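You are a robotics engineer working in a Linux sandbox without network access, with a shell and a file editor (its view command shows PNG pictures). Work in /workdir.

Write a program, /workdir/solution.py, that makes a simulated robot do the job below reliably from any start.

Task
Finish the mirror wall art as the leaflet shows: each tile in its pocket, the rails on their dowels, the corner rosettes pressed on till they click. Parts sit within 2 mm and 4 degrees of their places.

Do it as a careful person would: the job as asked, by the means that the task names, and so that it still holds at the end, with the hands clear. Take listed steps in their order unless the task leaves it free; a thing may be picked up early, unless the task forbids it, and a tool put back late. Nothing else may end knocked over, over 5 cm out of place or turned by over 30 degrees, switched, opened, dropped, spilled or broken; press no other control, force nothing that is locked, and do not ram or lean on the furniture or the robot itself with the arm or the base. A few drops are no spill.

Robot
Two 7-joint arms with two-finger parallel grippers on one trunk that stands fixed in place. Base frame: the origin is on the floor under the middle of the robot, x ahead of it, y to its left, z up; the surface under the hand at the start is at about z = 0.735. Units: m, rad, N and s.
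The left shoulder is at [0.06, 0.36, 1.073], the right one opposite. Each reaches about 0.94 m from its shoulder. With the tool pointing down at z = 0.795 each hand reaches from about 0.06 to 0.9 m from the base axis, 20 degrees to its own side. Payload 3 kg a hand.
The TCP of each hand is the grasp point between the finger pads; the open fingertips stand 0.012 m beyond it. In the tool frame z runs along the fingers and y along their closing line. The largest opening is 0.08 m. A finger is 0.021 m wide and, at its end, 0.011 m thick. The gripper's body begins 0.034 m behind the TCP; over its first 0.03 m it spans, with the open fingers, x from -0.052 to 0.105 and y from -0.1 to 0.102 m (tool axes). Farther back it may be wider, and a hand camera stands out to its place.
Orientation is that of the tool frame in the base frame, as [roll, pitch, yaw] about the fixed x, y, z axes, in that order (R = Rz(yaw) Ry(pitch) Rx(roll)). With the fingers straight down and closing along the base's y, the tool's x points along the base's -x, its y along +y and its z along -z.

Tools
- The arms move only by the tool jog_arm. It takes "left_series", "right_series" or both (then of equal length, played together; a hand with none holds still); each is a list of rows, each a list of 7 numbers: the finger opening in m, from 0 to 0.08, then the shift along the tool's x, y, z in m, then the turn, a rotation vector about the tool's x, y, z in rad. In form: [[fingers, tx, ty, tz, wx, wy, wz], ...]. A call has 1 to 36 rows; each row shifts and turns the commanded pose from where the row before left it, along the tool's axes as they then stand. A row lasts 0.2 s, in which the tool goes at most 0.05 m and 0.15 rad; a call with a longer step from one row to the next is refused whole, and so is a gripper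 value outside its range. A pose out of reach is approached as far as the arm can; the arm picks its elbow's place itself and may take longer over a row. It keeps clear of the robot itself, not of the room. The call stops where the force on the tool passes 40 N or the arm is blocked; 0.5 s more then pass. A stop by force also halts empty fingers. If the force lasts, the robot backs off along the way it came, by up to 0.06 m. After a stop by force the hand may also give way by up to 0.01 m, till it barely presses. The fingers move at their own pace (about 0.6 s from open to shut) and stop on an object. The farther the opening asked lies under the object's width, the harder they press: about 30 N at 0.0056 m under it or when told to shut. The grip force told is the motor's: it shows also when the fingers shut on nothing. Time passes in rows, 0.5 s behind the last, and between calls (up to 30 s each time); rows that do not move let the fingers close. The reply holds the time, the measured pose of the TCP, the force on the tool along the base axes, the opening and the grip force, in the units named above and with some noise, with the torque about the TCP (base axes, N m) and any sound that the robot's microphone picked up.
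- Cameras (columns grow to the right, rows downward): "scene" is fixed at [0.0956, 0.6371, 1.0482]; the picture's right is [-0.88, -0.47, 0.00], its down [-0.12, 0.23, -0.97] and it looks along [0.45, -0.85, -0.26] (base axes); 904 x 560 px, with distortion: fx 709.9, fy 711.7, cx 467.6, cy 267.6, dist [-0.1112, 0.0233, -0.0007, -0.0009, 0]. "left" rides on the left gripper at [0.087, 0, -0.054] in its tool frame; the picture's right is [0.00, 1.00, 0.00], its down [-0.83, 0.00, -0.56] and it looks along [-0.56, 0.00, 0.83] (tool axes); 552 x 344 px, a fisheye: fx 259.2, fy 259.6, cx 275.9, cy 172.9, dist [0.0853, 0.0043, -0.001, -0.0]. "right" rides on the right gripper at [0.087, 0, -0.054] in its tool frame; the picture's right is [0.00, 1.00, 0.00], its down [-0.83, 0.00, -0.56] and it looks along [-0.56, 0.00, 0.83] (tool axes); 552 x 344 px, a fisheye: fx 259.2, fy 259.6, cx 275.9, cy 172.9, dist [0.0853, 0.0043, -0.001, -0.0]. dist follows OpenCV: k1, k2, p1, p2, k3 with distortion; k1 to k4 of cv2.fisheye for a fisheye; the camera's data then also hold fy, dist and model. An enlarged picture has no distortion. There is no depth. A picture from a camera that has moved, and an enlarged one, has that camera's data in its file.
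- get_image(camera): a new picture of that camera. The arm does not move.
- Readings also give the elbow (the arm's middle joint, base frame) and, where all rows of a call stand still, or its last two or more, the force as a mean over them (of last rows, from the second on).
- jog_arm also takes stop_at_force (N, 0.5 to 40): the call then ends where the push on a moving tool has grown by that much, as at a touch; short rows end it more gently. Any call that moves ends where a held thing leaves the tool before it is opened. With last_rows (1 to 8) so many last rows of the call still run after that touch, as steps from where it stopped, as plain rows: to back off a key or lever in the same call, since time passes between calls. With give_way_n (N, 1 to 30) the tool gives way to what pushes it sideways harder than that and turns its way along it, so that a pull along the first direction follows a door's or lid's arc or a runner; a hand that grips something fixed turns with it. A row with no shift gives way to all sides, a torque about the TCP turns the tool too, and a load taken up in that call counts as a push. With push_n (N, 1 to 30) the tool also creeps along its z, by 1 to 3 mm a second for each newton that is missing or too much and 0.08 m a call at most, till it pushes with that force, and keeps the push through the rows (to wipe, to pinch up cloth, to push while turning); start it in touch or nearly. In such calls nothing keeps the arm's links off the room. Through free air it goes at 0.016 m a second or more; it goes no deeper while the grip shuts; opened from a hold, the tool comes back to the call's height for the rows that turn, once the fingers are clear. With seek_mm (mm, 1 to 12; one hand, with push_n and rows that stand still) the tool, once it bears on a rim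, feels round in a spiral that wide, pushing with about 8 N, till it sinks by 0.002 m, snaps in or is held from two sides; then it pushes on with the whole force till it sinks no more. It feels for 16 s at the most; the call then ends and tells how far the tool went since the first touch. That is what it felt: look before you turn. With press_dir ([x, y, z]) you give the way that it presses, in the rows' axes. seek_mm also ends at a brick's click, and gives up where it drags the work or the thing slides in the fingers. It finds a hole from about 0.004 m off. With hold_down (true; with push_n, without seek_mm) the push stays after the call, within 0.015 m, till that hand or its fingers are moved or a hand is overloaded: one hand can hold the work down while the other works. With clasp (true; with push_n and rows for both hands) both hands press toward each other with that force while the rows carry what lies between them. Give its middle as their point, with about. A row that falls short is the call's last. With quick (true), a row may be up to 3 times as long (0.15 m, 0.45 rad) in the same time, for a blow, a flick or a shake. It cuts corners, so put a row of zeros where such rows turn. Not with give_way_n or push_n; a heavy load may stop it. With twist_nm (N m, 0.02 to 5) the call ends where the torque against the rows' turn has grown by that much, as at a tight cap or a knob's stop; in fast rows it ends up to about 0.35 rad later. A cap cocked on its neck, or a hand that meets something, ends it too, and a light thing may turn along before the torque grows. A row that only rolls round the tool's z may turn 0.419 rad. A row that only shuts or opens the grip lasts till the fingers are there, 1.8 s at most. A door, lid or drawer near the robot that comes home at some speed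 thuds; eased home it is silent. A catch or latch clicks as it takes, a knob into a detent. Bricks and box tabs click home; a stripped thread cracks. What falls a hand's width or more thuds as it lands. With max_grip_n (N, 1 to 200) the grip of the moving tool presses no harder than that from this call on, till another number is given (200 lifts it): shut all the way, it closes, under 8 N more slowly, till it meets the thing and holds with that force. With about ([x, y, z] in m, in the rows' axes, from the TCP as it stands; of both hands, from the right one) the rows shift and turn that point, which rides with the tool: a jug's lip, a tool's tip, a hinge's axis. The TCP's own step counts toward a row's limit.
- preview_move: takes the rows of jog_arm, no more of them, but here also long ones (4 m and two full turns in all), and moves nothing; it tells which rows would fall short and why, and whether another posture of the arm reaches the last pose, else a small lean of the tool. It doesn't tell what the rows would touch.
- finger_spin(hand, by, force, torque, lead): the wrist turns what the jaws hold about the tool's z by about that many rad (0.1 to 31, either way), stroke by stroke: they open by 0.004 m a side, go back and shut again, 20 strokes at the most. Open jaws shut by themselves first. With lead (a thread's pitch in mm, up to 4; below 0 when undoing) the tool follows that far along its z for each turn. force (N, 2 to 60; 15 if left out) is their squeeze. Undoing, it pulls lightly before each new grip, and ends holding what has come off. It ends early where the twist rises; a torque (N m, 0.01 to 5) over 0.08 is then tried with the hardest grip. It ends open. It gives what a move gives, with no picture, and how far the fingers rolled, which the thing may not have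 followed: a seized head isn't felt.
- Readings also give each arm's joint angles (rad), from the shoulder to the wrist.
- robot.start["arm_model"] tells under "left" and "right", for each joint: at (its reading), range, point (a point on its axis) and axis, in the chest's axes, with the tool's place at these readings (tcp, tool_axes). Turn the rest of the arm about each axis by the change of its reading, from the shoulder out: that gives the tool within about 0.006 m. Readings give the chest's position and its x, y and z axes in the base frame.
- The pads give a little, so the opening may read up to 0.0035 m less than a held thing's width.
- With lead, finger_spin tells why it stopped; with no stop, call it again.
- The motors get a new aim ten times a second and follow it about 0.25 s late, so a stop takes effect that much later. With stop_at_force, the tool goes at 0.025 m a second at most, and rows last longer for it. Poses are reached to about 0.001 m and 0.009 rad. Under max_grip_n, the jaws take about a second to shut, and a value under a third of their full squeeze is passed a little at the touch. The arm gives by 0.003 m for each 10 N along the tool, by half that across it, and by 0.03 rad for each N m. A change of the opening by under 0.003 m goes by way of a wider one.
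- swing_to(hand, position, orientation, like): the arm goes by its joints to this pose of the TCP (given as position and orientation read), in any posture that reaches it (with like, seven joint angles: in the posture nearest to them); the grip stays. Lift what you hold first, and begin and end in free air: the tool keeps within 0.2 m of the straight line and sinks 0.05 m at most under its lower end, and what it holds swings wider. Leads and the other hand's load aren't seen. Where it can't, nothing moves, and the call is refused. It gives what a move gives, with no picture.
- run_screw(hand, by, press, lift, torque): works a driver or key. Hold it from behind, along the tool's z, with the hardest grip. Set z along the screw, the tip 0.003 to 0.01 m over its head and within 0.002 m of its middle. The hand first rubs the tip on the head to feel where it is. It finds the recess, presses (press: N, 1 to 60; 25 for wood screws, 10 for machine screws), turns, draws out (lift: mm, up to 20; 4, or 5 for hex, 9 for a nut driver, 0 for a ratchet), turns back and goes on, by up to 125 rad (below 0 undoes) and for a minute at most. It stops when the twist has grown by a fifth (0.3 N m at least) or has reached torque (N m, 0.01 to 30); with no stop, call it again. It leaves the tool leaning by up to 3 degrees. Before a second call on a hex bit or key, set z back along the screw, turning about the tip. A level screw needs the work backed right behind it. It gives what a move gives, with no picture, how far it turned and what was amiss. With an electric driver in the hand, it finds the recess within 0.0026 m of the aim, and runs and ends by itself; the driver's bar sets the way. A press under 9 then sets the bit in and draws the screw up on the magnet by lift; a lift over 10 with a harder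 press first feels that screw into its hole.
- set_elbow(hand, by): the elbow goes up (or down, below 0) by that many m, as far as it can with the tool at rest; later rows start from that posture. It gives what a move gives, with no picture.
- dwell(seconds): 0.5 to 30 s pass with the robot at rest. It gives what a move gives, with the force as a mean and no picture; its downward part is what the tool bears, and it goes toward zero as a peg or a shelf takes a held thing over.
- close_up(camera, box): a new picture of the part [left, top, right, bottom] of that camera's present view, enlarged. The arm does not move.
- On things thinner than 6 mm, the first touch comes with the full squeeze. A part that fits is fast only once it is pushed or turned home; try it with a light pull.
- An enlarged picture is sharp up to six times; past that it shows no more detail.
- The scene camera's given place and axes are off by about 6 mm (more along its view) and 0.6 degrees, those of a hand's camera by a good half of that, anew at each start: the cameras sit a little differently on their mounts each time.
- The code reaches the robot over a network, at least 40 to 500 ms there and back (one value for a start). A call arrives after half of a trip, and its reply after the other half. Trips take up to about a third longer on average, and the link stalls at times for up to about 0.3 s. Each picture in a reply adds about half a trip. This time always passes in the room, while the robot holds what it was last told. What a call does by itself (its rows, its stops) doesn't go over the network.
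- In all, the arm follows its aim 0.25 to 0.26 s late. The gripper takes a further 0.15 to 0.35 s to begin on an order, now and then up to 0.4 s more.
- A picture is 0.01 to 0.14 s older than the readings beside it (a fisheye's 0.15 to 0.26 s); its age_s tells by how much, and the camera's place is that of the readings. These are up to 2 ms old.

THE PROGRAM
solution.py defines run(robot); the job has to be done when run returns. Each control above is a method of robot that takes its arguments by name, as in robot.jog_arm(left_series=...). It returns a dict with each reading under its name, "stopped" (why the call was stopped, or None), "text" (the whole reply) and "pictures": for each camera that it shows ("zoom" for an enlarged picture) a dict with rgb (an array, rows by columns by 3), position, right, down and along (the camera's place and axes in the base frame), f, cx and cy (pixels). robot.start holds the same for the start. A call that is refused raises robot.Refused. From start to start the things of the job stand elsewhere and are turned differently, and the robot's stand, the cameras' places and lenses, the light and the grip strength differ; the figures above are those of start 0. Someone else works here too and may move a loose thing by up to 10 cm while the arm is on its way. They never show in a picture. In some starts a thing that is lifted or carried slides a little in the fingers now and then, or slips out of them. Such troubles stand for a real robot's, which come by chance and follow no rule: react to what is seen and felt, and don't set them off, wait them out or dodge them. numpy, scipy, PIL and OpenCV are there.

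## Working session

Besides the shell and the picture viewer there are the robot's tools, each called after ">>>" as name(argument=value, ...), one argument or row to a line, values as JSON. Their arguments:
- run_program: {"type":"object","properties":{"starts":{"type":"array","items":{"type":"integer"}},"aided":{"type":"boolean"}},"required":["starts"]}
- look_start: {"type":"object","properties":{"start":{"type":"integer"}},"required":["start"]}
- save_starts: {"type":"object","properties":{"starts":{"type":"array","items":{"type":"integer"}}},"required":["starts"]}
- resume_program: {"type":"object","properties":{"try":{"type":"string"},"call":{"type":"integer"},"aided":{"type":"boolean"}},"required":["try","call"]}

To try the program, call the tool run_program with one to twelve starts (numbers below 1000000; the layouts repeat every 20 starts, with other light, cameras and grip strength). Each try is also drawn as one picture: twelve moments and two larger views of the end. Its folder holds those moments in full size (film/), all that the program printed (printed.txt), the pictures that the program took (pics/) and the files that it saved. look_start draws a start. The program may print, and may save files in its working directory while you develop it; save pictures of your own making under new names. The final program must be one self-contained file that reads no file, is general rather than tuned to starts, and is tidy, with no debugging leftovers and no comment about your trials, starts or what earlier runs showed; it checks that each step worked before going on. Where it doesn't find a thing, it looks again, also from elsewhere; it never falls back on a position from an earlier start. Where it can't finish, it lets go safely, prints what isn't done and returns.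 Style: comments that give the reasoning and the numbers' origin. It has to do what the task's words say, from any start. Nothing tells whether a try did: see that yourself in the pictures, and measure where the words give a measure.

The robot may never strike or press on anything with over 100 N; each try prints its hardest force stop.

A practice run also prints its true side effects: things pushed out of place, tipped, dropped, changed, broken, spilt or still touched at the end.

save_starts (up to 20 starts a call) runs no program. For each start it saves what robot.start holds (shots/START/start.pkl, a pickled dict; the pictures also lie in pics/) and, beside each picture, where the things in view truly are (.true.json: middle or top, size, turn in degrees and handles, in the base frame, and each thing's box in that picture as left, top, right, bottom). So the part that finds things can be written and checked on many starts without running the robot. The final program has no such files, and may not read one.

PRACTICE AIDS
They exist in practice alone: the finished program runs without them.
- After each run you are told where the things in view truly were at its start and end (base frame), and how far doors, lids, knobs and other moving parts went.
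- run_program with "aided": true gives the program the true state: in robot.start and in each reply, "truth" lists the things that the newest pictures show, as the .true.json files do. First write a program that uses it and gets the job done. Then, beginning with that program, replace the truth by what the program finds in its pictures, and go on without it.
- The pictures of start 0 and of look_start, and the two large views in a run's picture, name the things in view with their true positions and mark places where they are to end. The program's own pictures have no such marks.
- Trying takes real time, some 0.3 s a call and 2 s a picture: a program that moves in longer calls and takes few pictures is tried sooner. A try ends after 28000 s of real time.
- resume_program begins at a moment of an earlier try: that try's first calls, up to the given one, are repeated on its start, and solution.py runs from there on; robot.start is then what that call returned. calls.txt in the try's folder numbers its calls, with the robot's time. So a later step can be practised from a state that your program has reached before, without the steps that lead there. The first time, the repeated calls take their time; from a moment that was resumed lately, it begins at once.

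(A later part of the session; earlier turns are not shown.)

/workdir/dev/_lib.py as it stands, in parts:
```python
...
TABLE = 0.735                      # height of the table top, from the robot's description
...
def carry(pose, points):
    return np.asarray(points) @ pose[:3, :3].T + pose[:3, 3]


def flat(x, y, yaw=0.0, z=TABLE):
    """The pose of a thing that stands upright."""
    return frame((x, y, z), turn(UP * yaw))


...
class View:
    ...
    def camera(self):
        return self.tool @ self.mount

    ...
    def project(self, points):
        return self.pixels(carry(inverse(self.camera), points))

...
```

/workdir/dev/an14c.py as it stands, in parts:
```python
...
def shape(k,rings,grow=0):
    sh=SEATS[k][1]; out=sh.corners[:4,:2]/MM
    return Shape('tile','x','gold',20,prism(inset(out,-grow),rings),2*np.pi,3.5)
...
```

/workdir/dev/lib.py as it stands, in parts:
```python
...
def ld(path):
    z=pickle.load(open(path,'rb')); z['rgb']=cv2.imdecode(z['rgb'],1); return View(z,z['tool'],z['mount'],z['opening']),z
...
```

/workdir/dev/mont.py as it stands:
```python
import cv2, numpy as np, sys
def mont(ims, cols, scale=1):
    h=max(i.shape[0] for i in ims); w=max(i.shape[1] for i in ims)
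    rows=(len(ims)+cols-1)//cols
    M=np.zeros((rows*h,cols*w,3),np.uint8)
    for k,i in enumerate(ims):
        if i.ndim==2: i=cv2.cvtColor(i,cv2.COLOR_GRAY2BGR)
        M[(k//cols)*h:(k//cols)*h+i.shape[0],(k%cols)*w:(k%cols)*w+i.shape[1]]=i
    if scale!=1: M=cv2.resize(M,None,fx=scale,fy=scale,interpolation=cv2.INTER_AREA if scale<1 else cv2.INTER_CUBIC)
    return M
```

```bash
cd /workdir; cat src/c_vision.py src/d_survey.py
```

```text
# ---------------------------------------------------------------- pictures

# A hand camera's place and axes (right, down, along) in the tool's frame, as the robot gives them.
MOUNT = frame((0.0868, 0, -0.054), np.array([[0, 1, 0], [-0.8269, 0, -0.5624], [-0.5624, 0, 0.8269]]).T)
MOUNT[:3, :3] = turn(turn_of(MOUNT))


@functools.lru_cache
def finger_solids(opening, margin=0.0):
    """The two fingers in the tool's frame: 21 mm wide and 11 mm thick at the end. Pictures show them thicker above it."""
    pad, shank = [(12 * MM + margin, 11 * MM), (9 * MM, 15 * MM), (-4 * MM, 16.5 * MM)], [(-4 * MM, 18 * MM), (-34 * MM, 28 * MM)]
    return [Solid([(x * (10.5 * MM + margin), side * y, z) for x in (-1, 1) for z, thick in part
                   for y in (opening / 2 - margin, opening / 2 + thick + margin)])
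            for part in (pad, shank) for side in (-1, 1)]


class View:
    """An enlarged picture (it has no distortion) with the pose of the tool that took it."""

    def __init__(self, picture, tool, mount, opening):
        self.rgb = np.asarray(picture["rgb"], np.float32)
        # The root evens out the contrast between the black tiles and the glare of the mirrors.
        self.tone = cv2.GaussianBlur(16 * np.sqrt(self.rgb + 4), (0, 0), 0.7)
        self.logs = np.log(cv2.GaussianBlur(self.rgb, (0, 0), 1.0) + 6)
        self.f = picture["f"]
        self.centre = np.array([picture["cx"], picture["cy"]]) - 0.5
        self.tool, self.mount, self.opening = tool, mount, opening

    @property
    def camera(self):
        return self.tool @ self.mount

    def pixels(self, seen):
        """Pixels of points that are given in the camera's frame."""
        return self.centre + self.f * seen[..., :2] / np.maximum(seen[..., 2:], 0.01)

    def project(self, points):
        return self.pixels(carry(inverse(self.camera), points))

    def inside(self, pixels, border=0):
        return ((pixels >= border) & (pixels <= np.array(self.rgb.shape[1::-1]) - 1 - border)).all(-1)

    def on_level(self, pixels, z):
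        """Where the rays through these pixels meet the height z."""
        rays = (np.asarray(pixels, float) - self.centre) / self.f
        rays = np.concatenate([rays, np.ones_like(rays[..., :1])], -1) @ self.camera[:3, :3].T
        return self.camera[:3, 3] + rays * (z - self.camera[2, 3]) / np.minimum(rays[..., 2:], -1e-3)

    def fingers(self):
        return [solid.at(self.tool) for solid in finger_solids(self.opening, 1.5 * MM)]

    def open_edges(self, model, pose, covers=()):
        """The model's edges that are in the picture and neither behind itself nor behind the covers."""
        middles = carry(pose, model.edges.mean(1))
        ends = self.project(carry(pose, model.edges))
        seen = self.inside(ends, 4).all(1) & (np.linalg.norm(ends[:, 1] - ends[:, 0], axis=1) > 1.5)
        for solid in [solid.at(pose) for solid in model.solids] + list(covers):
            seen &= ~solid.hides(self.camera[:3, 3], middles)
        return model.edges[seen]

    def slopes(self, ends, reach):
        """How steeply the colour changes across short lines, every half pixel up to reach to either side."""
        along = ends[:, 1] - ends[:, 0]
        across = along[:, ::-1] * [-1, 1] / np.linalg.norm(along, axis=1)[:, None]
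        offsets = np.arange(-2 * reach - 1, 2 * reach + 2) / 2
        spots = ends[:, None, 0] + along[:, None] * np.linspace(0.1, 0.9, 7)[:, None]
        spots = (spots[:, :, None] + across[:, None, None] * offsets[:, None]).astype(np.float32)
        tones = cv2.remap(self.tone, spots.reshape(-1, len(offsets), 2), None, cv2.INTER_LINEAR,
                          borderMode=cv2.BORDER_REPLICATE).reshape(len(ends), 7, -1, 3).mean(1)
        return np.linalg.norm(tones[:, 2:] - tones[:, :-2], axis=2), across


def strength(slope, faint):
    """Between 0 and 1, so that one glaring edge counts no more than one that is just clear."""
    return slope ** 2 / (slope ** 2 + faint ** 2)


def fit_pose(view, model, pose, spread, span=(), covers=None):
    """Corrects a thing's pose till its edges lie on those in the picture.

    spread tells how far off the pose may be, as shifts and turns along the thing's own axes.
    A grid search as wide as span comes first, because the two lines of a bevel would trap a plain
    descent. Returns the pose and the match: the share of the edges that the picture confirms.
    """
    edges = view.open_edges(model, pose, view.fingers() if covers is None else covers)
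    if len(edges) < 8:
        return pose, 0.0
    start, numbers = inverse(view.camera) @ pose, np.zeros(6)

    def measure(edges, reach):
        """The picture's edges near each piece: their weight, their offset, and how the piece moves."""
        ends, *moved = [view.pixels(carry(start @ nudge(numbers + step), edges))
                        for step in 1e-5 * np.eye(7, 6, -1)]
        slope, across = view.slopes(ends, reach)
        left, middle, right = slope[:, :-2], slope[:, 1:-1], slope[:, 2:]
        bend = np.minimum(left - 2 * middle + right, -1e-6)
        where = (np.arange(1, 4 * reach) - 2 * reach + np.clip((left - right) / (2 * bend), -0.5, 0.5)) / 2
        # A weak ripple beside a strong edge is only that edge's fringe.
        fringe = np.sqrt(middle / (ndimage.maximum_filter1d(middle, 9, axis=1) + 1e-6))
        peaks = np.where((middle >= left) & (middle > right), strength(middle, model.faint) * fringe, 0)
        return peaks, where, np.einsum("kec,ec->ek", (np.array(moved) - ends).mean(2) / 1e-5, across)

    def nearest(peaks, where, expected, width):
        votes = peaks * np.exp(-0.5 * ((where - expected[:, None]) / width) ** 2)
        best = np.arange(len(votes)), votes.argmax(1)
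        return where[best], votes[best]

    searched, few = np.flatnonzero(span), edges[::1 + len(edges) // 200]
    span = np.array(span, float)[searched]
    while len(searched):
        pixels = np.abs(measure(few, 1)[2][:, searched]) * span
        reach, typical = int(min(pixels.sum(1).max(), 150)) + 4, np.percentile(pixels, 80, axis=0) + 1e-6
        step = 1.2
        while np.prod(2 * np.ceil(typical / step) + 1) > 20000:
            step *= 1.2
        counts = np.ceil(typical / step).astype(int)
        grid = np.stack(np.meshgrid(*[np.linspace(-1, 1, 2 * n + 1) for n in counts]), -1).reshape(-1, len(span)) * span
        peaks, _, gain = measure(few, reach)
        wide = ndimage.gaussian_filter1d(ndimage.maximum_filter1d(peaks, 2 * int(step) + 1, axis=1), step, axis=1)
        columns = np.rint(2 * gain[:, searched] @ grid.T).astype(int) + 2 * reach - 1
        scores = np.take_along_axis(wide, columns.clip(0, wide.shape[1] - 1), 1).mean(0)
        # Along edges whose ends are out of sight all places score alike; there the nearest wins.
        numbers[searched] += grid[(scores - 0.02 * np.linalg.norm(grid / span, axis=1)).argmax()]
        if step < 1.8:
            break
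        span *= 2.0 / counts.clip(4)
    stiffness = np.maximum(spread, 1e-6) ** -2.0
    for widths in ((2.5, 2.0, 1.5), (1.2, 1.0, 1.0, 1.0)):
        peaks, where, gain = measure(edges, 8)
        change = np.zeros(6)
        for width in widths:
            offset, weight = nearest(peaks, where, gain @ change, width)
            change = np.linalg.solve(gain.T @ (gain * weight[:, None]) + np.diag(stiffness),
                                     gain.T @ (offset * weight) - numbers * stiffness)
        numbers += change
    return pose @ nudge(numbers), float(nearest(peaks, where, gain @ change, 1.2)[1].mean())


def sliding(shift, yaw, lift=0.0, tilt=0.0):
    """The six numbers of spread or span for a thing that stands upright."""
    return np.array([shift, shift, lift, tilt, tilt, yaw])


def calibrate(sightings, panel, known):
    """The camera's true mount and the panel's pose, from the panel's poses as single views have them.

    A known panel stays where it is. Also returns the error that is left, in pixels.
    """
    marks = PANEL.edges[::12, 0]

    def unpack(numbers):
        return MOUNT @ nudge(numbers[:6]), panel @ flat(*numbers[6:] * (not known), z=0)

    def errors(numbers):
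        true_mount, true_panel = unpack(numbers)
        wrong = [numbers / np.repeat([4 * MM, 0.01, 1.0], 3)]      # how far off each may be
        for view, pose in sightings:
            seen = view.project(carry(pose, marks))
            predicted = view.pixels(carry(inverse(view.tool @ true_mount) @ true_panel, marks))
            wrong.append((predicted - seen)[view.inside(seen)].ravel())
        return np.concatenate(wrong)

    result = least_squares(errors, np.zeros(9), x_scale=MM)
    return *unpack(result.x), float(np.sqrt(np.mean(result.fun[9:] ** 2)))


def search(view, shapes, spot, radius, yaw=0.0, swing=np.pi):
    """Tries each shape at each place and turn near a spot; returns (match, shape, pose), the best first.

    The picture is laid flat at the height of the shapes' shoulder, where a part's outline is the same
    wherever it stands. Each cell of that map tells how strong an edge it holds in each of 12 directions.
    """
    cell, fine, level = 1 * MM, 3, TABLE + 0.85 * shapes[0].height
    steps = int(radius / cell)
    half = steps + int((max(shape.radius for shape in shapes) + 2 * shapes[0].height) / cell)
    axis = (np.arange(fine * (2 * half + 1)) - fine * half - fine // 2) * cell / fine
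    x, y = np.meshgrid(spot[0] + axis, spot[1] + axis)
    pixels = view.project(np.stack([x, y, np.full_like(x, level)], -1)).astype(np.float32)
    laid = cv2.remap(view.tone, pixels, None, cv2.INTER_CUBIC, borderMode=cv2.BORDER_REPLICATE)
    eye = view.camera[:3, 3]
    pixel = np.linalg.norm(eye - [*spot[:2], level]) / view.f / (cell / fine)
    dx, dy = (cv2.Sobel(laid, cv2.CV_32F, *order, scale=max(pixel, 0.7) / 8) for order in ((1, 0), (0, 1)))
    cos2, sin2 = (cv2.GaussianBlur(part.sum(2), (0, 0), 1.2) for part in (dx * dx - dy * dy, 2 * dx * dy))
    sharp, angle = strength(np.hypot(cos2, sin2) ** 0.5, 3.0), np.arctan2(sin2, cos2) / 2
    maps = np.array([cv2.resize(sharp * np.exp(-16 * np.sin(angle - k * np.pi / 12) ** 2), (2 * half + 1,) * 2,
                                interpolation=cv2.INTER_AREA) for k in range(12)], np.float32)
    windows = np.lib.stride_tricks.sliding_window_view(maps, (2 * steps + 1,) * 2, axis=(1, 2))
    found = []
    for shape in shapes:
        reach = min(swing, shape.period / 2)
        yaws = yaw + np.linspace(-reach, reach, 1 + int(2 * reach * shape.radius / (2 * MM)))
        axes, lever = turn(yaws[:, None] * UP), np.array([*spot[:2], TABLE]) - eye
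        hidden = np.any([solid.hides(-lever @ axes, shape.edges.mean(1)) for solid in shape.solids], 0)
        ends = np.einsum("yij,epj->yepi", axes, shape.edges) + lever
        ends = ends[..., :2] * (level - eye[2]) / ends[..., 2:] - lever[:2]
        along = ends[:, :, 1] - ends[:, :, 0]
        directions = np.rint(np.arctan2(along[..., 0], -along[..., 1]) * 12 / np.pi).astype(int) % 12
        cells = (np.rint(ends.mean(2) / cell).astype(int) + half - steps).clip(0, 2 * (half - steps))
        scores = np.array([windows[directions[k, seen], cells[k, seen, 1], cells[k, seen, 0]].mean(0)
                           for k, seen in enumerate(~hidden)])
        k, row, column = np.unravel_index(scores.argmax(), scores.shape)
        found.append((scores.max(), shape, flat(*(spot[:2] + (np.array([column, row]) - steps) * cell), yaws[k])))
    refined = []
    for _, shape, pose in sorted(found, key=lambda item: -item[0])[:5]:
        swing = 2.5 * MM / shape.radius if shape.period else 0
        pose, match = fit_pose(view, shape, pose, sliding(3 * MM, 2 * swing, 0.3 * MM), sliding(2 * MM, swing))
        refined.append((match, shape, pose))
    return sorted(refined, key=lambda item: -item[0])


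# ---------------------------------------------------------------- the table and what is on it

CELL = 1.5 * MM                                    # about one pixel of an overview
PLAN = np.stack(np.meshgrid(np.arange(0.1, 1.1, CELL), np.arange(-0.85, 0.55, CELL), [TABLE], indexing="ij"), -1)[:, :, 0]
LEAFLET = (0.42, 0.125, 0.29, 0.22)                # width, set-back and height of the top, depth of the foot
GOOD = 0.53                                        # a part's own shape matches by 0.6 to 0.95, foreign things by under 0.5
TALLEST = 40 * MM                                  # nothing loose on the table is higher than a rosette


def blue_level(views):
    """The ratio of blue to red that parts the blue table from the warm room, for this camera and light."""
    blue = np.concatenate([(view.logs[..., 2] - view.logs[..., 0]).ravel() for view in views]).clip(-0.35, 0.5)
    level = 0.0
    for _ in range(10):
        level = (blue[blue > level].mean() + blue[blue <= level].mean()) / 2
    return level


def bare_table(view, level, within=True):
    """Which pixels show the bare table. Black and silver are nearly neutral, so they are
    told by their difference from the table around them."""
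    logs = view.logs
    bare = within & (logs[..., 2] - logs[..., 0] > level) & (view.rgb.min(2) < 240)       # glare has no colour
    for _ in range(2):
        weight = bare.astype(np.float32)
        around = cv2.blur(logs * weight[..., None], (61, 61)) / (cv2.blur(weight, (61, 61))[..., None] + 1e-6)
        off = logs - around
        bare &= (off[..., 2] - off[..., 0] > -0.09) & (np.abs(off.mean(2)) < 0.4)
    return bare


def silhouette(view, points):
    """The pixels that the hull of these points covers."""
    mask = np.zeros(view.rgb.shape[:2], np.uint8)
    pixels = view.project(points).clip(-1e4, 1e4)
    return cv2.fillConvexPoly(mask, cv2.convexHull(np.rint(pixels).astype(np.int32)), 1) > 0


def in_sight(view):
    """The pixels that the fingers leave free."""
    return ~np.any([silhouette(view, solid.corners) for solid in view.fingers()], 0)


def lay_flat(view, mask):
    """A mask of pixels as a mask on the plan of the table."""
    return cv2.remap(mask.astype(np.uint8), view.project(PLAN).astype(np.float32), None, cv2.INTER_NEAREST) > 0


class Room:
    """The table's edges, the wall at its right end and the leaflets, from a set of overviews."""

    def __init__(self, views):
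        self.level = blue_level(views)
        seen = np.any([lay_flat(view, in_sight(view)) for view in views], 0)
        bare = np.any([lay_flat(view, in_sight(view) & bare_table(view, self.level)) for view in views], 0)
        labels, _ = ndimage.label(cv2.morphologyEx(bare.astype(np.uint8), cv2.MORPH_OPEN, np.ones((3, 3))))
        sizes = np.bincount(labels[labels > 0])
        table = labels == sizes.argmax()
        # Parts hide the table's edges in places, so the outermost rows and columns count.
        self.front = np.percentile(PLAN[table.argmax(0)[table.any(0)], 0, 0], 30) - CELL / 2
        self.end = np.percentile(PLAN[0, table.argmax(1)[table.any(1)], 1], 25) - CELL / 2
        self.top = (PLAN[..., 0] > self.front) & (PLAN[..., 1] > self.end)
        self.bare, self.seen = bare & self.top, seen
        self.wall = block((-1, 2), (-2, self.end - 2 * MM), (0, 2))       # the table stands 2 mm off it
        self.slab = block((-1, 2), (-2, 2), (0, TABLE))
        # Where a thing may be stood: on the table, 25 mm from its edges and from all that is out of sight.
        table = cv2.morphologyEx(table.astype(np.uint8), cv2.MORPH_CLOSE, np.ones((61, 61)))
        self.inland = cv2.erode(table, np.ones((33, 33))) > 0
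        self.leaflets = []

    def panel_guess(self):
        """Where a covered patch of the panel's size has bare table all round it."""
        covered = cv2.resize(np.where(self.seen & self.top, 1.0 - 2 * self.bare, 0).astype(np.float32), None,
                             fx=0.5, fy=0.5, interpolation=cv2.INTER_AREA)
        axis = np.arange(-70, 71) * 2 * CELL
        spots = np.stack(np.meshgrid(axis, axis, [TABLE], indexing="ij"), -1)[:, :, 0]
        best = -np.inf, None
        for yaw in np.radians(np.arange(-180, 0, 3)):
            out = (np.abs(carry(inverse(flat(0, 0, yaw)), spots)[..., :2]) - np.array(BASE[:2]) * MM).max(-1)
            inner, rim = out < 0, (out > 3 * MM) & (out < 18 * MM)
            scores = cv2.filter2D(covered, -1, (inner / inner.sum() - rim / rim.sum()).astype(np.float32),
                                  borderType=cv2.BORDER_CONSTANT)
            row, column = np.unravel_index(scores.argmax(), scores.shape)
            if scores.max() > best[0]:
                best = scores.max(), flat(*PLAN[2 * row, 2 * column, :2] + CELL / 2, yaw)
        return best[1]

    def find_leaflets(self, panel):
        """A leaflet's lower edge is a long straight line with bare table before it and none behind it."""
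        depth = int(0.06 / CELL)
        covered = ~self.bare & self.seen & ~near_panel(panel, PLAN, 0.03)
        behind = ndimage.minimum_filter1d(covered | ~self.seen, depth, axis=0, origin=-(depth // 2))
        points = PLAN[1:][behind[1:] & covered[1:] & self.bare[:-1]]
        self.leaflets, (width, back, height, foot) = [], LEAFLET
        while len(points):
            votes = []
            for yaw in np.radians(np.arange(-25, 25, 0.25)):
                offsets = np.sort(points @ heading(yaw))
                counts = np.searchsorted(offsets, offsets + 3 * CELL) - np.arange(len(offsets))
                votes.append((counts.max(), yaw, offsets[counts.argmax()] + 1.5 * CELL))
            count, yaw, offset = max(votes)
            if count * CELL < 0.08:
                break
            edge = flat(*(offset * heading(yaw))[:2], yaw)
            local = carry(inverse(edge), points)
            on_line = np.flatnonzero(np.abs(local[:, 0]) < 3 * CELL)
            on_line = on_line[local[on_line, 1].argsort()]
            run = max(np.split(on_line, np.flatnonzero(np.diff(local[on_line, 1]) > 0.05) + 1), key=len)
            ends = local[run[[0, -1]], 1]
            points = np.delete(points, run, 0)
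            if len(run) * CELL < 0.08:
                continue
            # What is missing of its width lies at the end that is out of sight, or else at either.
            hidden = np.array([not self.has(self.seen, carry(edge, (0, end + side * 0.02, 0)))
                               for end, side in zip(ends, (-1, 1))])
            missing = max(0.0, width - (ends[1] - ends[0]))
            ends += np.array([-1, 1]) * (missing * hidden if hidden.any() else min(missing, 0.04))
            corners = [(x, y, z) for y in ends for x, z in ((-2 * MM, 0), (back, height), (foot, height), (foot, 0))]
            self.leaflets.append(Solid(carry(edge, corners)))

    @staticmethod
    def has(mask, points):
        """Looks points up in a mask on the plan."""
        cells = np.rint((np.asarray(points)[..., :2] - PLAN[0, 0, :2]) / CELL).astype(int)
        cells = cells.clip(0, np.array(mask.shape) - 1)
        return mask[cells[..., 0], cells[..., 1]]


def near_panel(panel, points, margin):
    return (np.abs(carry(inverse(panel), points)[..., :2]) < np.array(BASE[:2]) * MM + margin).all(-1)


class Thing:
    """Something loose. Its shape is a guess until a close look has settled it; None is no part of ours."""

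    def __init__(self, guesses, solid=None):
        self.guesses, self.settled, self.looks, self.moves, self.doubt = guesses, False, 0, 0, 0.0
        self.match, self.shape, self.pose = guesses[0] if guesses else (0.0, None, None)
        self.solid = solid or self.shape.hull.at(self.pose)

    @property
    def spot(self):
        return self.solid.corners.mean(0)

    @property
    def is_rail(self):
        return self.shape is not None and self.shape.kind == "rail"

    def stands_at(self, pose):
        self.pose, self.solid, self.doubt = pose, self.shape.hull.at(pose), 0.0

    def moved_to(self, pose, doubt):
        """It is sure to be there within the doubt, but needs a new look."""
        self.stands_at(pose)
        self.settled, self.looks, self.doubt, self.match = False, 0, doubt, 1.0
        self.guesses, self.moves = [(1.0, self.shape, pose)], self.moves + 1


def colour_odds(view, shape, pose):
    """What the colour takes off a match. The mirror tops may show anything, so it counts only mildly."""
    logs, corners = view.logs, carry(pose, shape.corners)
    inner = silhouette(view, corners)
    around = silhouette(view, corners.mean(0) + 1.8 * (corners - corners.mean(0))) & ~inner
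    if inner.sum() < 20 or around.sum() < 20 or np.median(view.rgb[inner, 1]) > 220:      # glare has no colour
        return 0.0
    off = logs[inner] - np.median(logs[around], 0)
    gold = np.clip((-np.percentile(off[:, 2] - off[:, 0], 10) - 0.45) / 0.2, 0, 1)
    dark = np.clip((-np.percentile(off.mean(1), 35) - 0.1) / 0.4, 0, 1)
    return {"gold": 0.15 * (1 - gold), "black": 0.15 * gold + 0.08 * (1 - dark),
            "silver": 0.15 * gold + 0.08 * dark}[shape.colour]


def identify(view, shapes, spot, radius, yaw=0.0, swing=np.pi):
    """The likeliest shapes and poses of the thing near a spot, as (match, shape, pose)."""
    found = []
    for _, group in itertools.groupby(shapes, lambda shape: shape.kind):
        found += search(view, list(group), spot, radius, yaw, swing)
    # A short rail's edges fit a long rail as well, but a long one's fit a short rail only by two thirds.
    return sorted([(match - colour_odds(view, shape, pose) + 0.1 * (shape.name == "long rail"), shape, pose)
                   for match, shape, pose in found], key=lambda item: -item[0])


def find_things(views, room, model, panel, shapes):
    """Explains every patch of the overviews that is not bare table, the best seen first."""
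    patches = []
    for view in views:
        spots = view.on_level(np.indices(view.rgb.shape[1::-1]).T, TABLE)
        free = in_sight(view) & (spots[..., 0] > room.front + 2 * MM) & (spots[..., 1] > room.end + 2 * MM)
        for solid in room.leaflets + [solid.at(panel) for solid in model.solids]:
            free &= ~ndimage.binary_dilation(silhouette(view, solid.corners), iterations=3)
        mask = ndimage.binary_fill_holes(free & ~bare_table(view, room.level, free))
        mask = cv2.morphologyEx(mask.astype(np.uint8), cv2.MORPH_OPEN, np.ones((5, 5)))
        labels, count = ndimage.label(mask)
        cut = ndimage.binary_dilation(~in_sight(view), iterations=3, border_value=1)
        for label in range(1, count + 1):
            patch = labels == label
            slant = apart(spots[patch].mean(0), view.camera[:3, 3])
            patches.append((slant + (patch & cut).any(), view, patch, ~room.has(room.bare, spots)))
    things = []
    for _, view, patch, covered in sorted(patches, key=lambda item: item[0]):
        pixel = ((view.camera[2, 3] - TABLE) / view.f / MM) ** 2           # its area on the table, in square mm
        for _ in range(4):
            for thing in things:
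                if view.inside(view.project(thing.spot), -150):
                    outline = silhouette(view, thing.solid.corners)
                    patch = patch & (cv2.dilate(outline.astype(np.uint8), np.ones((9, 9))) == 0)
            labels, count = ndimage.label(cv2.morphologyEx(patch.astype(np.uint8), cv2.MORPH_OPEN, np.ones((7, 7))))
            if not count:
                break
            largest = labels == np.bincount(labels[labels > 0]).argmax()
            if largest.sum() * pixel < 250:        # under half the least tile
                break
            thing = explain(view, largest, shapes)
            if thing.match > GOOD or (largest & covered).sum() * pixel > 100:
                things.append(thing)
            else:                                  # the halo of a glare: other views show the bare table there
                patch = patch & ~largest
    return things


def explain(view, patch, shapes):
    """The thing that makes a patch of pixels, or the best part of it."""
    points = view.on_level(np.argwhere(patch)[:, ::-1], TABLE + 10 * MM)
    middle, (_, axes) = points.mean(0), np.linalg.eigh(np.cov(points[:, :2].T))
    width, length = np.ptp(points[:, :2] @ axes, axis=0)
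    rails = [shape for shape in shapes if shape.kind == "rail"]
    if length > 0.12 and rails:
        extra = max(0.0, width - 0.03)             # two rails may have run together
        guesses = identify(view, rails, middle, 12 * MM + extra / 2, np.arctan2(*axes[::-1, 1]), 0.06 + extra / length)
    else:
        radius = min(10 * MM + max(0.0, length - 0.07) / 2, 0.04)
        guesses = identify(view, [shape for shape in shapes if shape.kind != "rail"], middle, radius)

    def overlap(shape, pose):
        outline = silhouette(view, carry(pose, shape.corners))
        return (outline & patch).sum() / (outline | patch).sum()

    # The other kit's parts match some edges of ours, but not their whole outline.
    guesses = sorted([(match - 0.5 * max(0.0, 0.75 - overlap(shape, pose)), shape, pose)
                      for match, shape, pose in guesses], key=lambda item: -item[0])
    return Thing(guesses, None if guesses and guesses[0][0] > GOOD else column(points, TABLE, TABLE + TALLEST))
```

```bash
cd /workdir; cat dev/lib.py dev/trace.py dev/mkd.sh dev/ed.py dev/xrails.py; ls runs | tail -14
```

```text
import glob,os,sys,pickle
_src=''.join(open(f).read() for f in sorted(glob.glob('/workdir/src/[a-y]_*.py')))
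open('/workdir/dev/_lib.py','w').write(_src)
from _lib import *
import sv
from mont import mont
def mk(z,mount=None):
    cam=frame(z['position'],turn(turn_of(np.c_[z['right'],z['down'],z['along']])))
    return View(z,cam@inverse(MOUNT),MOUNT.copy() if mount is None else mount,0.08)
def draw(view,items,scale=1):
    im=cv2.resize(view.rgb[:,:,::-1].astype(np.uint8),None,fx=scale,fy=scale,interpolation=cv2.INTER_CUBIC)
    for model,pose,*c in items:
        for e in (view.project(carry(pose,view.open_edges(model,pose)))+.5)*scale-.5:
            a,b=e[0]*.7+e[1]*.3,e[0]*.3+e[1]*.7
            cv2.line(im,tuple(np.rint(a*16).astype(int)),tuple(np.rint(b*16).astype(int)),c[0] if c else (0,0,255),1,cv2.LINE_AA,4)
    return im[::-1,::-1].copy()
STARTS=[0,1,3,8,22,24,25,26,27,29,31,32,33,34,35,36]
def ld(path):
    z=pickle.load(open(path,'rb')); z['rgb']=cv2.imdecode(z['rgb'],1); return View(z,z['tool'],z['mount'],z['opening']),z
def six(T): return np.r_[T[:3,3]*1e3,np.degrees(turn_of(T))].round(2)

# ======== development tracing (not part of the final program)
import pickle,time
_T=[0.0]; _N=[0]; _C=[0]
def _f(x):
    if isinstance(x,np.ndarray): return (np.r_[x[:3,3]*1e3,np.degrees(yaw_of(x))].round(1).tolist() if x.shape==(4,4) else x.round(3).tolist())
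    if isinstance(x,(float,np.floating)): return round(float(x),3)
    if isinstance(x,Thing): return f"<{x.shape and x.shape.name} {x.match:.2f} {x.spot[:2].round(3).tolist()}>"
    if isinstance(x,Seat): return f"seat{SEATS.index(x)}"
    if isinstance(x,Shape): return x.name
    if isinstance(x,Arm): return x.side
    if isinstance(x,View): return f"v{x.n}"
    if isinstance(x,Model): return 'panel'
    if isinstance(x,(list,tuple)): return [_f(y) for y in x[:7]]
    if isinstance(x,Solid): return 's'
    return x
def log(*a):
    with open('log.txt','a') as f: print(f"{_T[0]:.0f}s c{_C[0]}",*[_f(x) for x in a],file=f)
def six(T): return np.r_[T[:3,3]*1e3,np.degrees(turn_of(T))].round(1).tolist()
_look=Arm.look
def look(self,points=None):
    v=_look(self,points); _N[0]+=1; v.n=_N[0]; _C[0]+=1
    pickle.dump(dict(rgb=cv2.imencode('.png',v.rgb.astype(np.uint8))[1],f=v.f,cx=v.centre[0]+.5,cy=v.centre[1]+.5,tool=v.tool,mount=v.mount,opening=v.opening,held=self.held if self.load else None,panel=_J[0].panel,filled=[SEATS.index(s) for s in _J[0].filled]),open(f'v{v.n}.pkl','wb'))
    return v
Arm.look=look
_read=Arm.read
def read(self,reply):
    _read(self,reply); _T[0]=reply['time']; self.reply=reply
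    if reply.get('truth'): _TR[0]=reply['truth']
    if reply is not self.robot.start: _C[0]+=1
    if reply.get('stopped') and 'changed by as much' not in reply['stopped']: log('   STOP',reply['stopped'][:150],self.pose,self.opening)
    with open('joints.txt','a') as f: print(_C[0],round(_T[0]),self.side,_f(self.pose),reply[self.side+'_joint angles'],reply[self.side+'_elbow'],file=f)
    if reply.get('heard'): log('   heard',reply['heard'])
_TR=[None]
Arm.read=read
_cf=Arm.can_follow
def can_follow(self,goals):
    rob=self.robot; got=[]
    class P:
        Refused=rob.Refused
        def preview_move(s,**k):
            try: r=rob.preview_move(**k)
            except Exception as e: got.append(str(e)); raise
            got.append(r['text']); return r
    self.robot=P()
    try: r=_cf(self,goals)
    finally: self.robot=rob
    _C[0]+=1
    if not r: log('   cannot follow',self.side,goals[-1],got[0][:260].replace('\n',' '))
    return r
Arm.can_follow=can_follow
_lower=Arm.lower
def lower(self,depth,force,step=MM):
    z=self.position[2]; r=_lower(self,depth,force,step); log('    lower',round(depth*1e3,1),force,'->',r,round((z-self.position[2])*1e3,1),self.reply[self.side+'_ft_force']); return r
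Arm.lower=lower
_fit=fit_pose; _Q=[0]
def fit_pose(view,model,pose,*a,**k):
    p,m=_fit(view,model,pose,*a,**k)
    if not _Q[0]: log('    fit',view,model,m,six(inverse(pose)@p))
    return p,m
_search=search
def search(*a,**k):
    _Q[0]+=1
    try: return _search(*a,**k)
    finally: _Q[0]-=1
_J=[None]
def _wrap(name,before=True,after=None):
    old=getattr(Job,name)
    def new(self,*a,**k):
        _J[0]=self
        if before: log(name,*a)
        try: r=old(self,*a,**k)
        except Trouble as t:
            if name in('mount_next','survey','free_hands'): log('TROUBLE',str(t))
            raise
        if after: after(self,r,*a)
        return r
    setattr(Job,name,new)
def _dump(j,r):
    log(' room',j.room.front,j.room.end,len(j.room.leaflets),j.panel,' '.join(_f(t) for t in j.things if t.match>0.4),len(j.things))
    pickle.dump(dict(panel=j.panel,end=j.room.end,inland=np.packbits(j.room.inland),leaflets=[l.corners for l in j.room.leaflets],things=[([(m,s.name,p) for m,s,p in t.guesses],t.solid.corners) for t in j.things]),open(f'survey{j.surveys}.pkl','wb'))
_wrap('survey',after=_dump); _wrap('mount_next',False); _wrap('free_hands',False)
_wrap('inspect',False,lambda j,r,t:log(' inspect',f'v{_N[0]}',t,t.settled,t.pose if t.pose is not None else '',[(round(float(m),2),s.name) for m,s,_ in t.guesses[1:2]]))
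_wrap('calibrate',False,lambda j,r,a:log(' mount',a,six(inverse(MOUNT)@a.mount)))
_wrap('take',after=lambda j,r,arm,*a:log('  held',six(arm.held)[:3],'lean',np.linalg.norm(yaw_and_lean(arm.pose)[1]),arm.opening,arm.reply[arm.side+'_grip_force']))
_wrap('push_home',False,lambda j,r,a,seat,goal:log('  push',r,six(inverse(goal)@a.pose@a.held)))
_wrap('check',False,lambda j,r,*a:log('  check',j.filled[-1:],r))
for _n in ('insert','set_down','drag'): _wrap(_n)

def _state(j):
    def arm(a): return dict(mount=None if a.mount is MOUNT else a.mount,reply={k:v for k,v in a.reply.items() if k!='pictures'},grip=a.grip)
    r=j.room
    return dict(start={k:v for k,v in j.arms[0].robot.start.items()},panel=j.panel,filled=[SEATS.index(s) for s in j.filled],surveys=j.surveys,working=j.working.side,
        left=arm(j.arms[1]),right=arm(j.arms[0]),room={k:(np.packbits(v) if getattr(v,'dtype',0)==bool else v) for k,v in r.__dict__.items() if k not in('wall','slab','leaflets')},
        leaflets=[l.corners for l in r.leaflets],wall=r.wall.corners,
        things=[([(m,s.name,p) for m,s,p in t.guesses],t.solid.corners,t.settled,t.looks,t.match,t.shape and t.shape.name,t.pose) for t in j.things],c=_C[0],n=_N[0])
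_mn=Job.mount_next
def _mount_next(self):
    s=_state(self)
    if not os.path.exists('start.pkl'): pickle.dump(s['start'],open('start.pkl','wb'))
    del s['start']; pickle.dump(s,open(f'state{_C[0]}.pkl','wb')); log('state',len(self.filled))
    return _mn(self)
import os
Job.mount_next=_mount_next
_sw=Arm.swing
def swing(self,stage,posture):
    q=self.joints; _sw(self,stage,posture); log('   swing',np.round(q,1).tolist(),'->',np.round(self.joints,1).tolist(),'off',np.abs(self.joints-posture).max())
Arm.swing=swing
_re=Arm.raise_elbow
def raise_elbow(self):
    q=self.joints; _re(self); log('   RAISE ELBOW',np.round(q,1).tolist(),'->',np.round(self.joints,1).tolist())
Arm.raise_elbow=raise_elbow
_fo=Job.follow
_lw=Job.leeway; _LW=[1]
def leeway(self,arm,way,postures=None):
    r=_lw(self,arm,way,postures); _LW[0]=np.max(r); return r
Job.leeway=leeway
def follow(self,arm,goal,rest=2):
    _fo(self,arm,goal,rest)
    if _LW[0]<0.003: log('   follow leeway',_LW[0],arm.joints.round(1),'miss',np.linalg.norm(arm.position-goal[:3,3])*1e3)
Job.follow=follow

_park=Job.park
def park(self,arm): log('  park',arm); _park(self,arm)
Job.park=park
#!/bin/bash
# development build: program + tracing (+ optional extra file)
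cat /workdir/src/[a-y]_*.py /workdir/dev/trace.py ${1:+/workdir/dev/$1.py} > /workdir/solution.py && python3 -c "import ast;ast.parse(open('/workdir/solution.py').read())"
def rep(path,*pairs):
    path='/workdir/src/'+path; s=open(path).read()
    for a,b in zip(pairs[::2],pairs[1::2]):
        assert s.count(a)==1,(s.count(a),a)
        s=s.replace(a,b)
    open(path,'w').write(s)
def cut(path,a,b,new):
    "replace from the start of a up to the start of b (b None: to the end)"
    path='/workdir/src/'+path; s=open(path).read()
    assert s.count(a)==1,(s.count(a),a)
    i=s.index(a); k=len(s) if b is None else s.index(b,i+1)
    open(path,'w').write(s[:i]+new+s[k:])
SEATS[:]=[s for s in SEATS if s.step>=5]
_drag=Job.drag
def drag(self,arm,thing,tool,opening,shift):
    def truth():
        r=arm.robot.get_image(camera='scene'); c=[t for t in r.get('truth',[]) if thing.shape.kind in t['name']]
        if not c: return None
        t=min(c,key=lambda t:apart(t['centre'],thing.spot)); return t['centre'],t['yaw'],t['tilt']
    log('lean',np.linalg.norm(yaw_and_lean(tool)[1]),self.margin(hand_solids(tool,opening),self.obstacles(thing))*1e3,truth()); _drag(self,arm,thing,tool,opening,shift); log('  dragged',truth())
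Job.drag=drag
034_start53
034_start54
035_start60
035_start61
035_start63
035_start64
035_start65
035_start67
035_start69
035_start70
035_start75
035_start76
035_start77
035_start79
```

```bash
cd /workdir; grep -n -A22 "slipped" runs/035_start64/log.txt | cut -c1-190 | head -50; echo; grep -n -A22 "slipped" runs/035_start69/log.txt | cut -c1-190 | head -40
```

```text
286:874s c399 TROUBLE the short rail has slipped out of the hand
287-878s c401 survey
288-908s c416     fit v88 panel 0.749 [0.1, 2.8, 0.0, -0.0, -0.0, 0.2]
289-908s c416     fit v88 panel 0.698 [-0.1, -2.8, 0.0, 0.0, 0.0, 0.2]
290-908s c416     fit v88 panel 0.75 [-0.3, -0.1, 0.0, -0.0, -0.0, -0.1]
291-908s c416  room 0.212 -0.638 4 [355.5, -243.2, 735.0, -86.8] <rosette 0.82 [0.519, -0.191]> <short rail 0.53 [0.398, -0.455]> <rosette 0.73 [0.579, -0.105]> <rosette 0.75 [0.616, -0.418]
292-908s c416 state 12
293-916s c419  inspect v89 <short rail 0.53 [0.398, -0.455]> False [398.4, -454.9, 734.9, 177.1] []
294-923s c421    swing [-0.6, -0.4, 0.9, 2.5, 0.4, 0.9, -0.3] -> [-0.9, -0.6, 1.1, 2.5, 0.6, 1.1, -1.2] off 0.069
295-927s c424  inspect v90 <None 0.53 [0.398, -0.455]> True [398.4, -454.9, 734.9, 177.1] []
296-933s c427  inspect v91 <short rail 0.78 [0.312, -0.623]> True [312.2, -623.0, 735.2, -176.7] []
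297-940s c428 TROUBLE the right arm can't change its posture (it found no way there; nothing moved)
298-940s c428 survey
299-970s c443     fit v98 panel 0.742 [0.5, 3.0, 0.0, -0.0, -0.0, 0.2]
300-970s c443     fit v98 panel 0.69 [-0.5, -3.0, 0.0, 0.0, 0.0, 0.2]
301-970s c443     fit v98 panel 0.742 [0.4, 0.2, 0.0, -0.0, -0.0, 0.0]
302-970s c443  room 0.212 -0.638 4 [355.8, -243.6, 735.0, -86.8] <rosette 0.70 [0.519, -0.191]> <short rail 0.45 [0.395, -0.457]> <rosette 0.74 [0.579, -0.104]> <rosette 0.73 [0.531, -0.301]
303-970s c443 state 12
304-979s c446  inspect v99 <short rail 0.77 [0.312, -0.623]> True [311.9, -623.2, 735.1, -176.7] []
305-984s c449  inspect v100 <short rail 0.45 [0.395, -0.457]> False [398.3, -462.2, 734.9, 177.2] []
306-990s c452  inspect v101 <None 0.45 [0.395, -0.457]> True [398.3, -462.2, 734.9, 177.2] []
307-1001s c454    swing [-0.7, -0.5, 0.9, 2.5, 0.5, 1.0, -1.8] -> [1.2, -0.4, -0.9, 2.5, -0.4, 1.0, -0.9] off 0.047
308-1001s c455 lean 1.05 -2.744 [[0.312, -0.623, 0.746], 3.0, 0]

273:748s c394 TROUBLE the short rail has slipped out of the hand
274-752s c396 survey
275-781s c411     fit v81 panel 0.779 [0.9, 0.4, 0.0, -0.0, -0.0, 0.2]
276-781s c411     fit v81 panel 0.611 [-0.7, -0.5, 0.0, 0.0, 0.0, 0.2]
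277-781s c411     fit v81 panel 0.779 [0.5, -0.4, 0.0, -0.0, -0.0, 0.0]
278-781s c411  room 0.261 -0.638 4 [437.1, -238.2, 735.0, -89.7] <rosette 0.80 [0.596, -0.128]> <rosette 0.79 [0.585, -0.317]> <short rail 0.58 [0.434, -0.55]> <rosette 0.80 [0.647, -0.365]>
279-781s c411 state 13
280-789s c414  inspect v82 <short rail 0.58 [0.434, -0.55]> False [433.8, -550.0, 735.0, 177.4] []
281-793s c417  inspect v83 <short rail 0.58 [0.433, -0.554]> True [433.3, -554.3, 735.1, 177.8] []
282-800s c419    swing [0.9, -0.4, -0.7, 2.5, -0.3, 0.9, 0.2] -> [0.7, -0.3, -0.5, 2.5, -0.2, 0.9, 1.3] off 0.056
283-800s c420 lean 0.3 4.0 [[0.434, -0.552, 0.744], 178.0, 90]
284-800s c420 drag right <short rail 0.58 [0.433, -0.554]> [432.6, -572.7, 764.7, 87.8] 0.03 [0.004, 0.1, 0.0]
285-812s c424     lower 15.0 3 -> False 15.0 [0.0, -0.6, -0.1]
286-821s c427   dragged [[0.439, -0.454, 0.744], 178.0, 90]
287-821s c427 state 13
288-826s c430  inspect v84 <short rail 0.59 [0.44, -0.452]> True [439.8, -452.3, 735.2, 177.8] []
289-826s c431 take right <short rail 0.59 [0.44, -0.452]> [0.0, 0.0, 25.6, -0.0] 0.03
290-831s c433     fit v85 short rail 0.373 [0.0, 0.5, 0.0, -0.0, 0.0, -0.0]
291-831s c433 TROUBLE the short rail has been moved
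292-835s c435 survey
293-863s c450     fit v92 panel 0.766 [0.8, 0.4, 0.0, -0.0, -0.0, 0.2]
294-863s c450     fit v92 panel 0.604 [-0.5, -0.6, 0.0, 0.0, 0.0, 0.2]
295-863s c450     fit v92 panel 0.766 [-0.2, 0.1, 0.0, -0.0, -0.0, -0.0]
```

```bash
cd /workdir/dev; cat > p1.py <<'E'
from lib import *
ims=[]
for r,n in (('035_start64',89),('035_start64',90),('035_start69',82),('035_start69',83),('035_start69',84),('035_start69',85)):
    v,z=ld(f'../runs/{r}/v{n}.pkl'); im=v.rgb[::-1,::-1,::-1].astype(np.uint8); print(im.shape,v.f,v.camera[:3,3].round(3),v.camera[:3,2].round(2))
    im=cv2.resize(im,None,fx=min(640/im.shape[1],520/im.shape[0]),fy=min(640/im.shape[1],520/im.shape[0]),interpolation=cv2.INTER_CUBIC)
    c=np.zeros((520,640,3),np.uint8); c[:im.shape[0],:im.shape[1]]=im; ims.append(c)
cv2.imwrite('o.png',np.vstack([np.hstack(ims[:3]),np.hstack(ims[3:])]))
E
python3 p1.py
```

```text
(552, 552, 3) 515.9 [ 0.316 -0.432  1.007] [ 0.29 -0.08 -0.95]
(552, 552, 3) 499.7 [ 0.268 -0.497  0.988] [ 0.45  0.15 -0.88]
(552, 552, 3) 505.8 [ 0.368 -0.427  0.989] [ 0.23 -0.43 -0.88]
(552, 552, 3) 495.2 [ 0.29  -0.476  0.973] [ 0.5  -0.27 -0.83]
(552, 552, 3) 509.3 [ 0.355 -0.44   1.016] [ 0.29 -0.09 -0.95]
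(552, 552, 3) 464.9 [ 0.352 -0.447  0.844] [ 0.56 -0.03 -0.83]
```

View /workdir/dev/o.png

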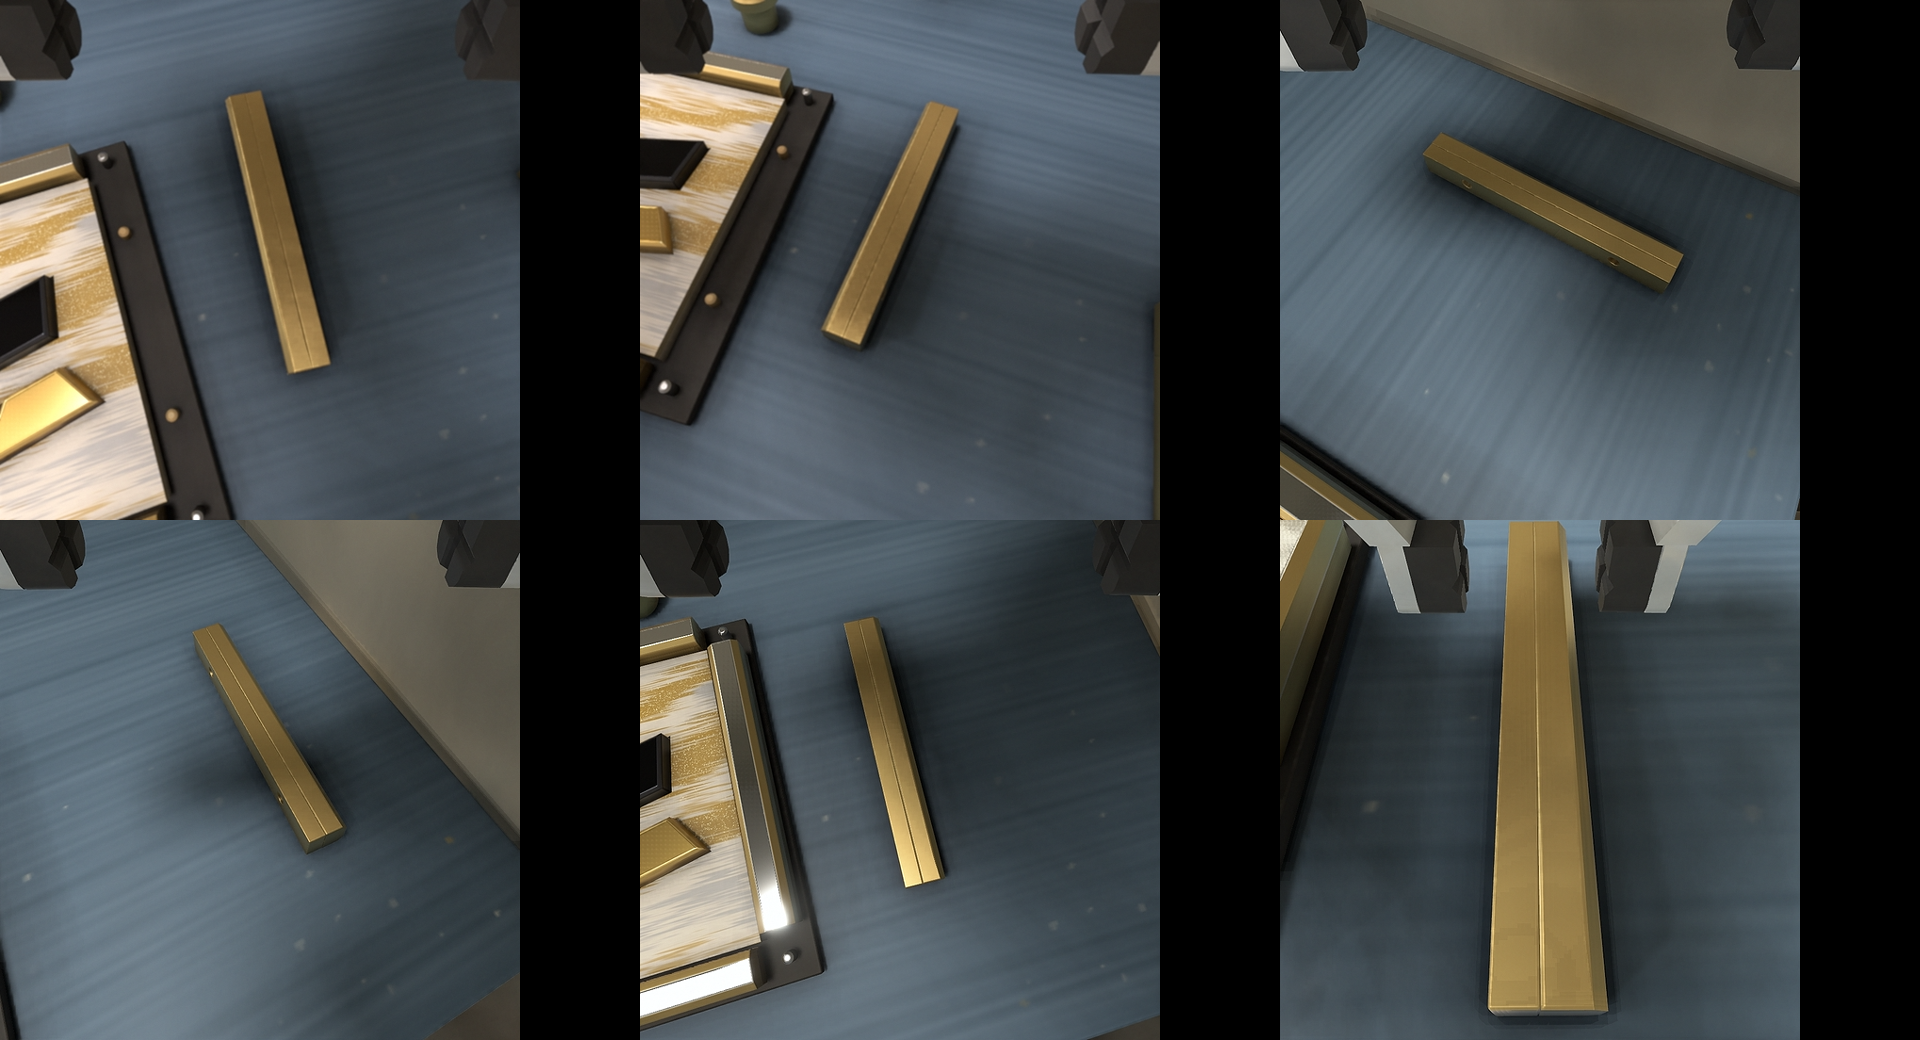

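```bash
cd /workdir/dev; cat > p2.py <<'E'
from lib import *
ims=[]
v,z=ld('../runs/035_start69/v85.pkl')
# rectified view at the side face's height
P=flat(0.439,-0.454,np.radians(178),TABLE)
x,y=np.meshgrid(np.arange(0,0.1,0.0001),np.arange(-0.02,0.02,0.0001))
px=v.project(carry(P,np.stack([x,y,np.full_like(x,0.018)],-1))).astype(np.float32)
im=cv2.remap(v.rgb[:,:,::-1].astype(np.uint8),px,None,cv2.INTER_CUBIC)
g=im[:,600:780].astype(float).mean(1).sum(1)
d=np.gradient(g)
for i in range(2,len(d)-2):
    if abs(d[i])>=abs(d[i-1]) and abs(d[i])>abs(d[i+1]) and abs(d[i])>2: print(round(i*0.1-20,1),round(d[i],1),round(g[i]))
v,z=ld('../runs/035_start69/v82.pkl'); b=v.rgb[::-1,::-1,::-1].astype(np.uint8)[120:330,130:450]
v,z=ld('../runs/035_start64/v90.pkl'); c=v.rgb[::-1,::-1,::-1].astype(np.uint8)[250:390,170:290]
o=np.zeros((1030,1500,3),np.uint8); o[:400,:1000]=im; o[400:,:960]=cv2.resize(b,None,fx=3,fy=3,interpolation=cv2.INTER_CUBIC); o[400:960,1000:1480]=cv2.resize(c,None,fx=4,fy=4,interpolation=cv2.INTER_CUBIC)
cv2.imwrite('o.png',o)
E
python3 p2.py
```

```text
-13.9 -5.5 158
-13.1 -10.1 136
-11.8 3.7 116
-11.2 160.2 333
-10.7 -62.9 476
-2.9 -2.5 364
-2.6 8.7 376
-2.4 -16.7 368
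-2.0 -74.1 262
-1.7 157.8 480
-1.5 -58.0 572
-1.2 48.1 521
-1.0 -83.9 492
-0.6 8.9 357
1.3 -2.3 353
7.1 -10.5 332
7.8 -28.4 259
8.1 4.3 245
8.3 -2.2 245
9.9 23.4 251
10.2 -110.8 183
10.5 29.1 44
10.8 -3.5 71
11.9 8.4 82
12.8 5.7 121
```

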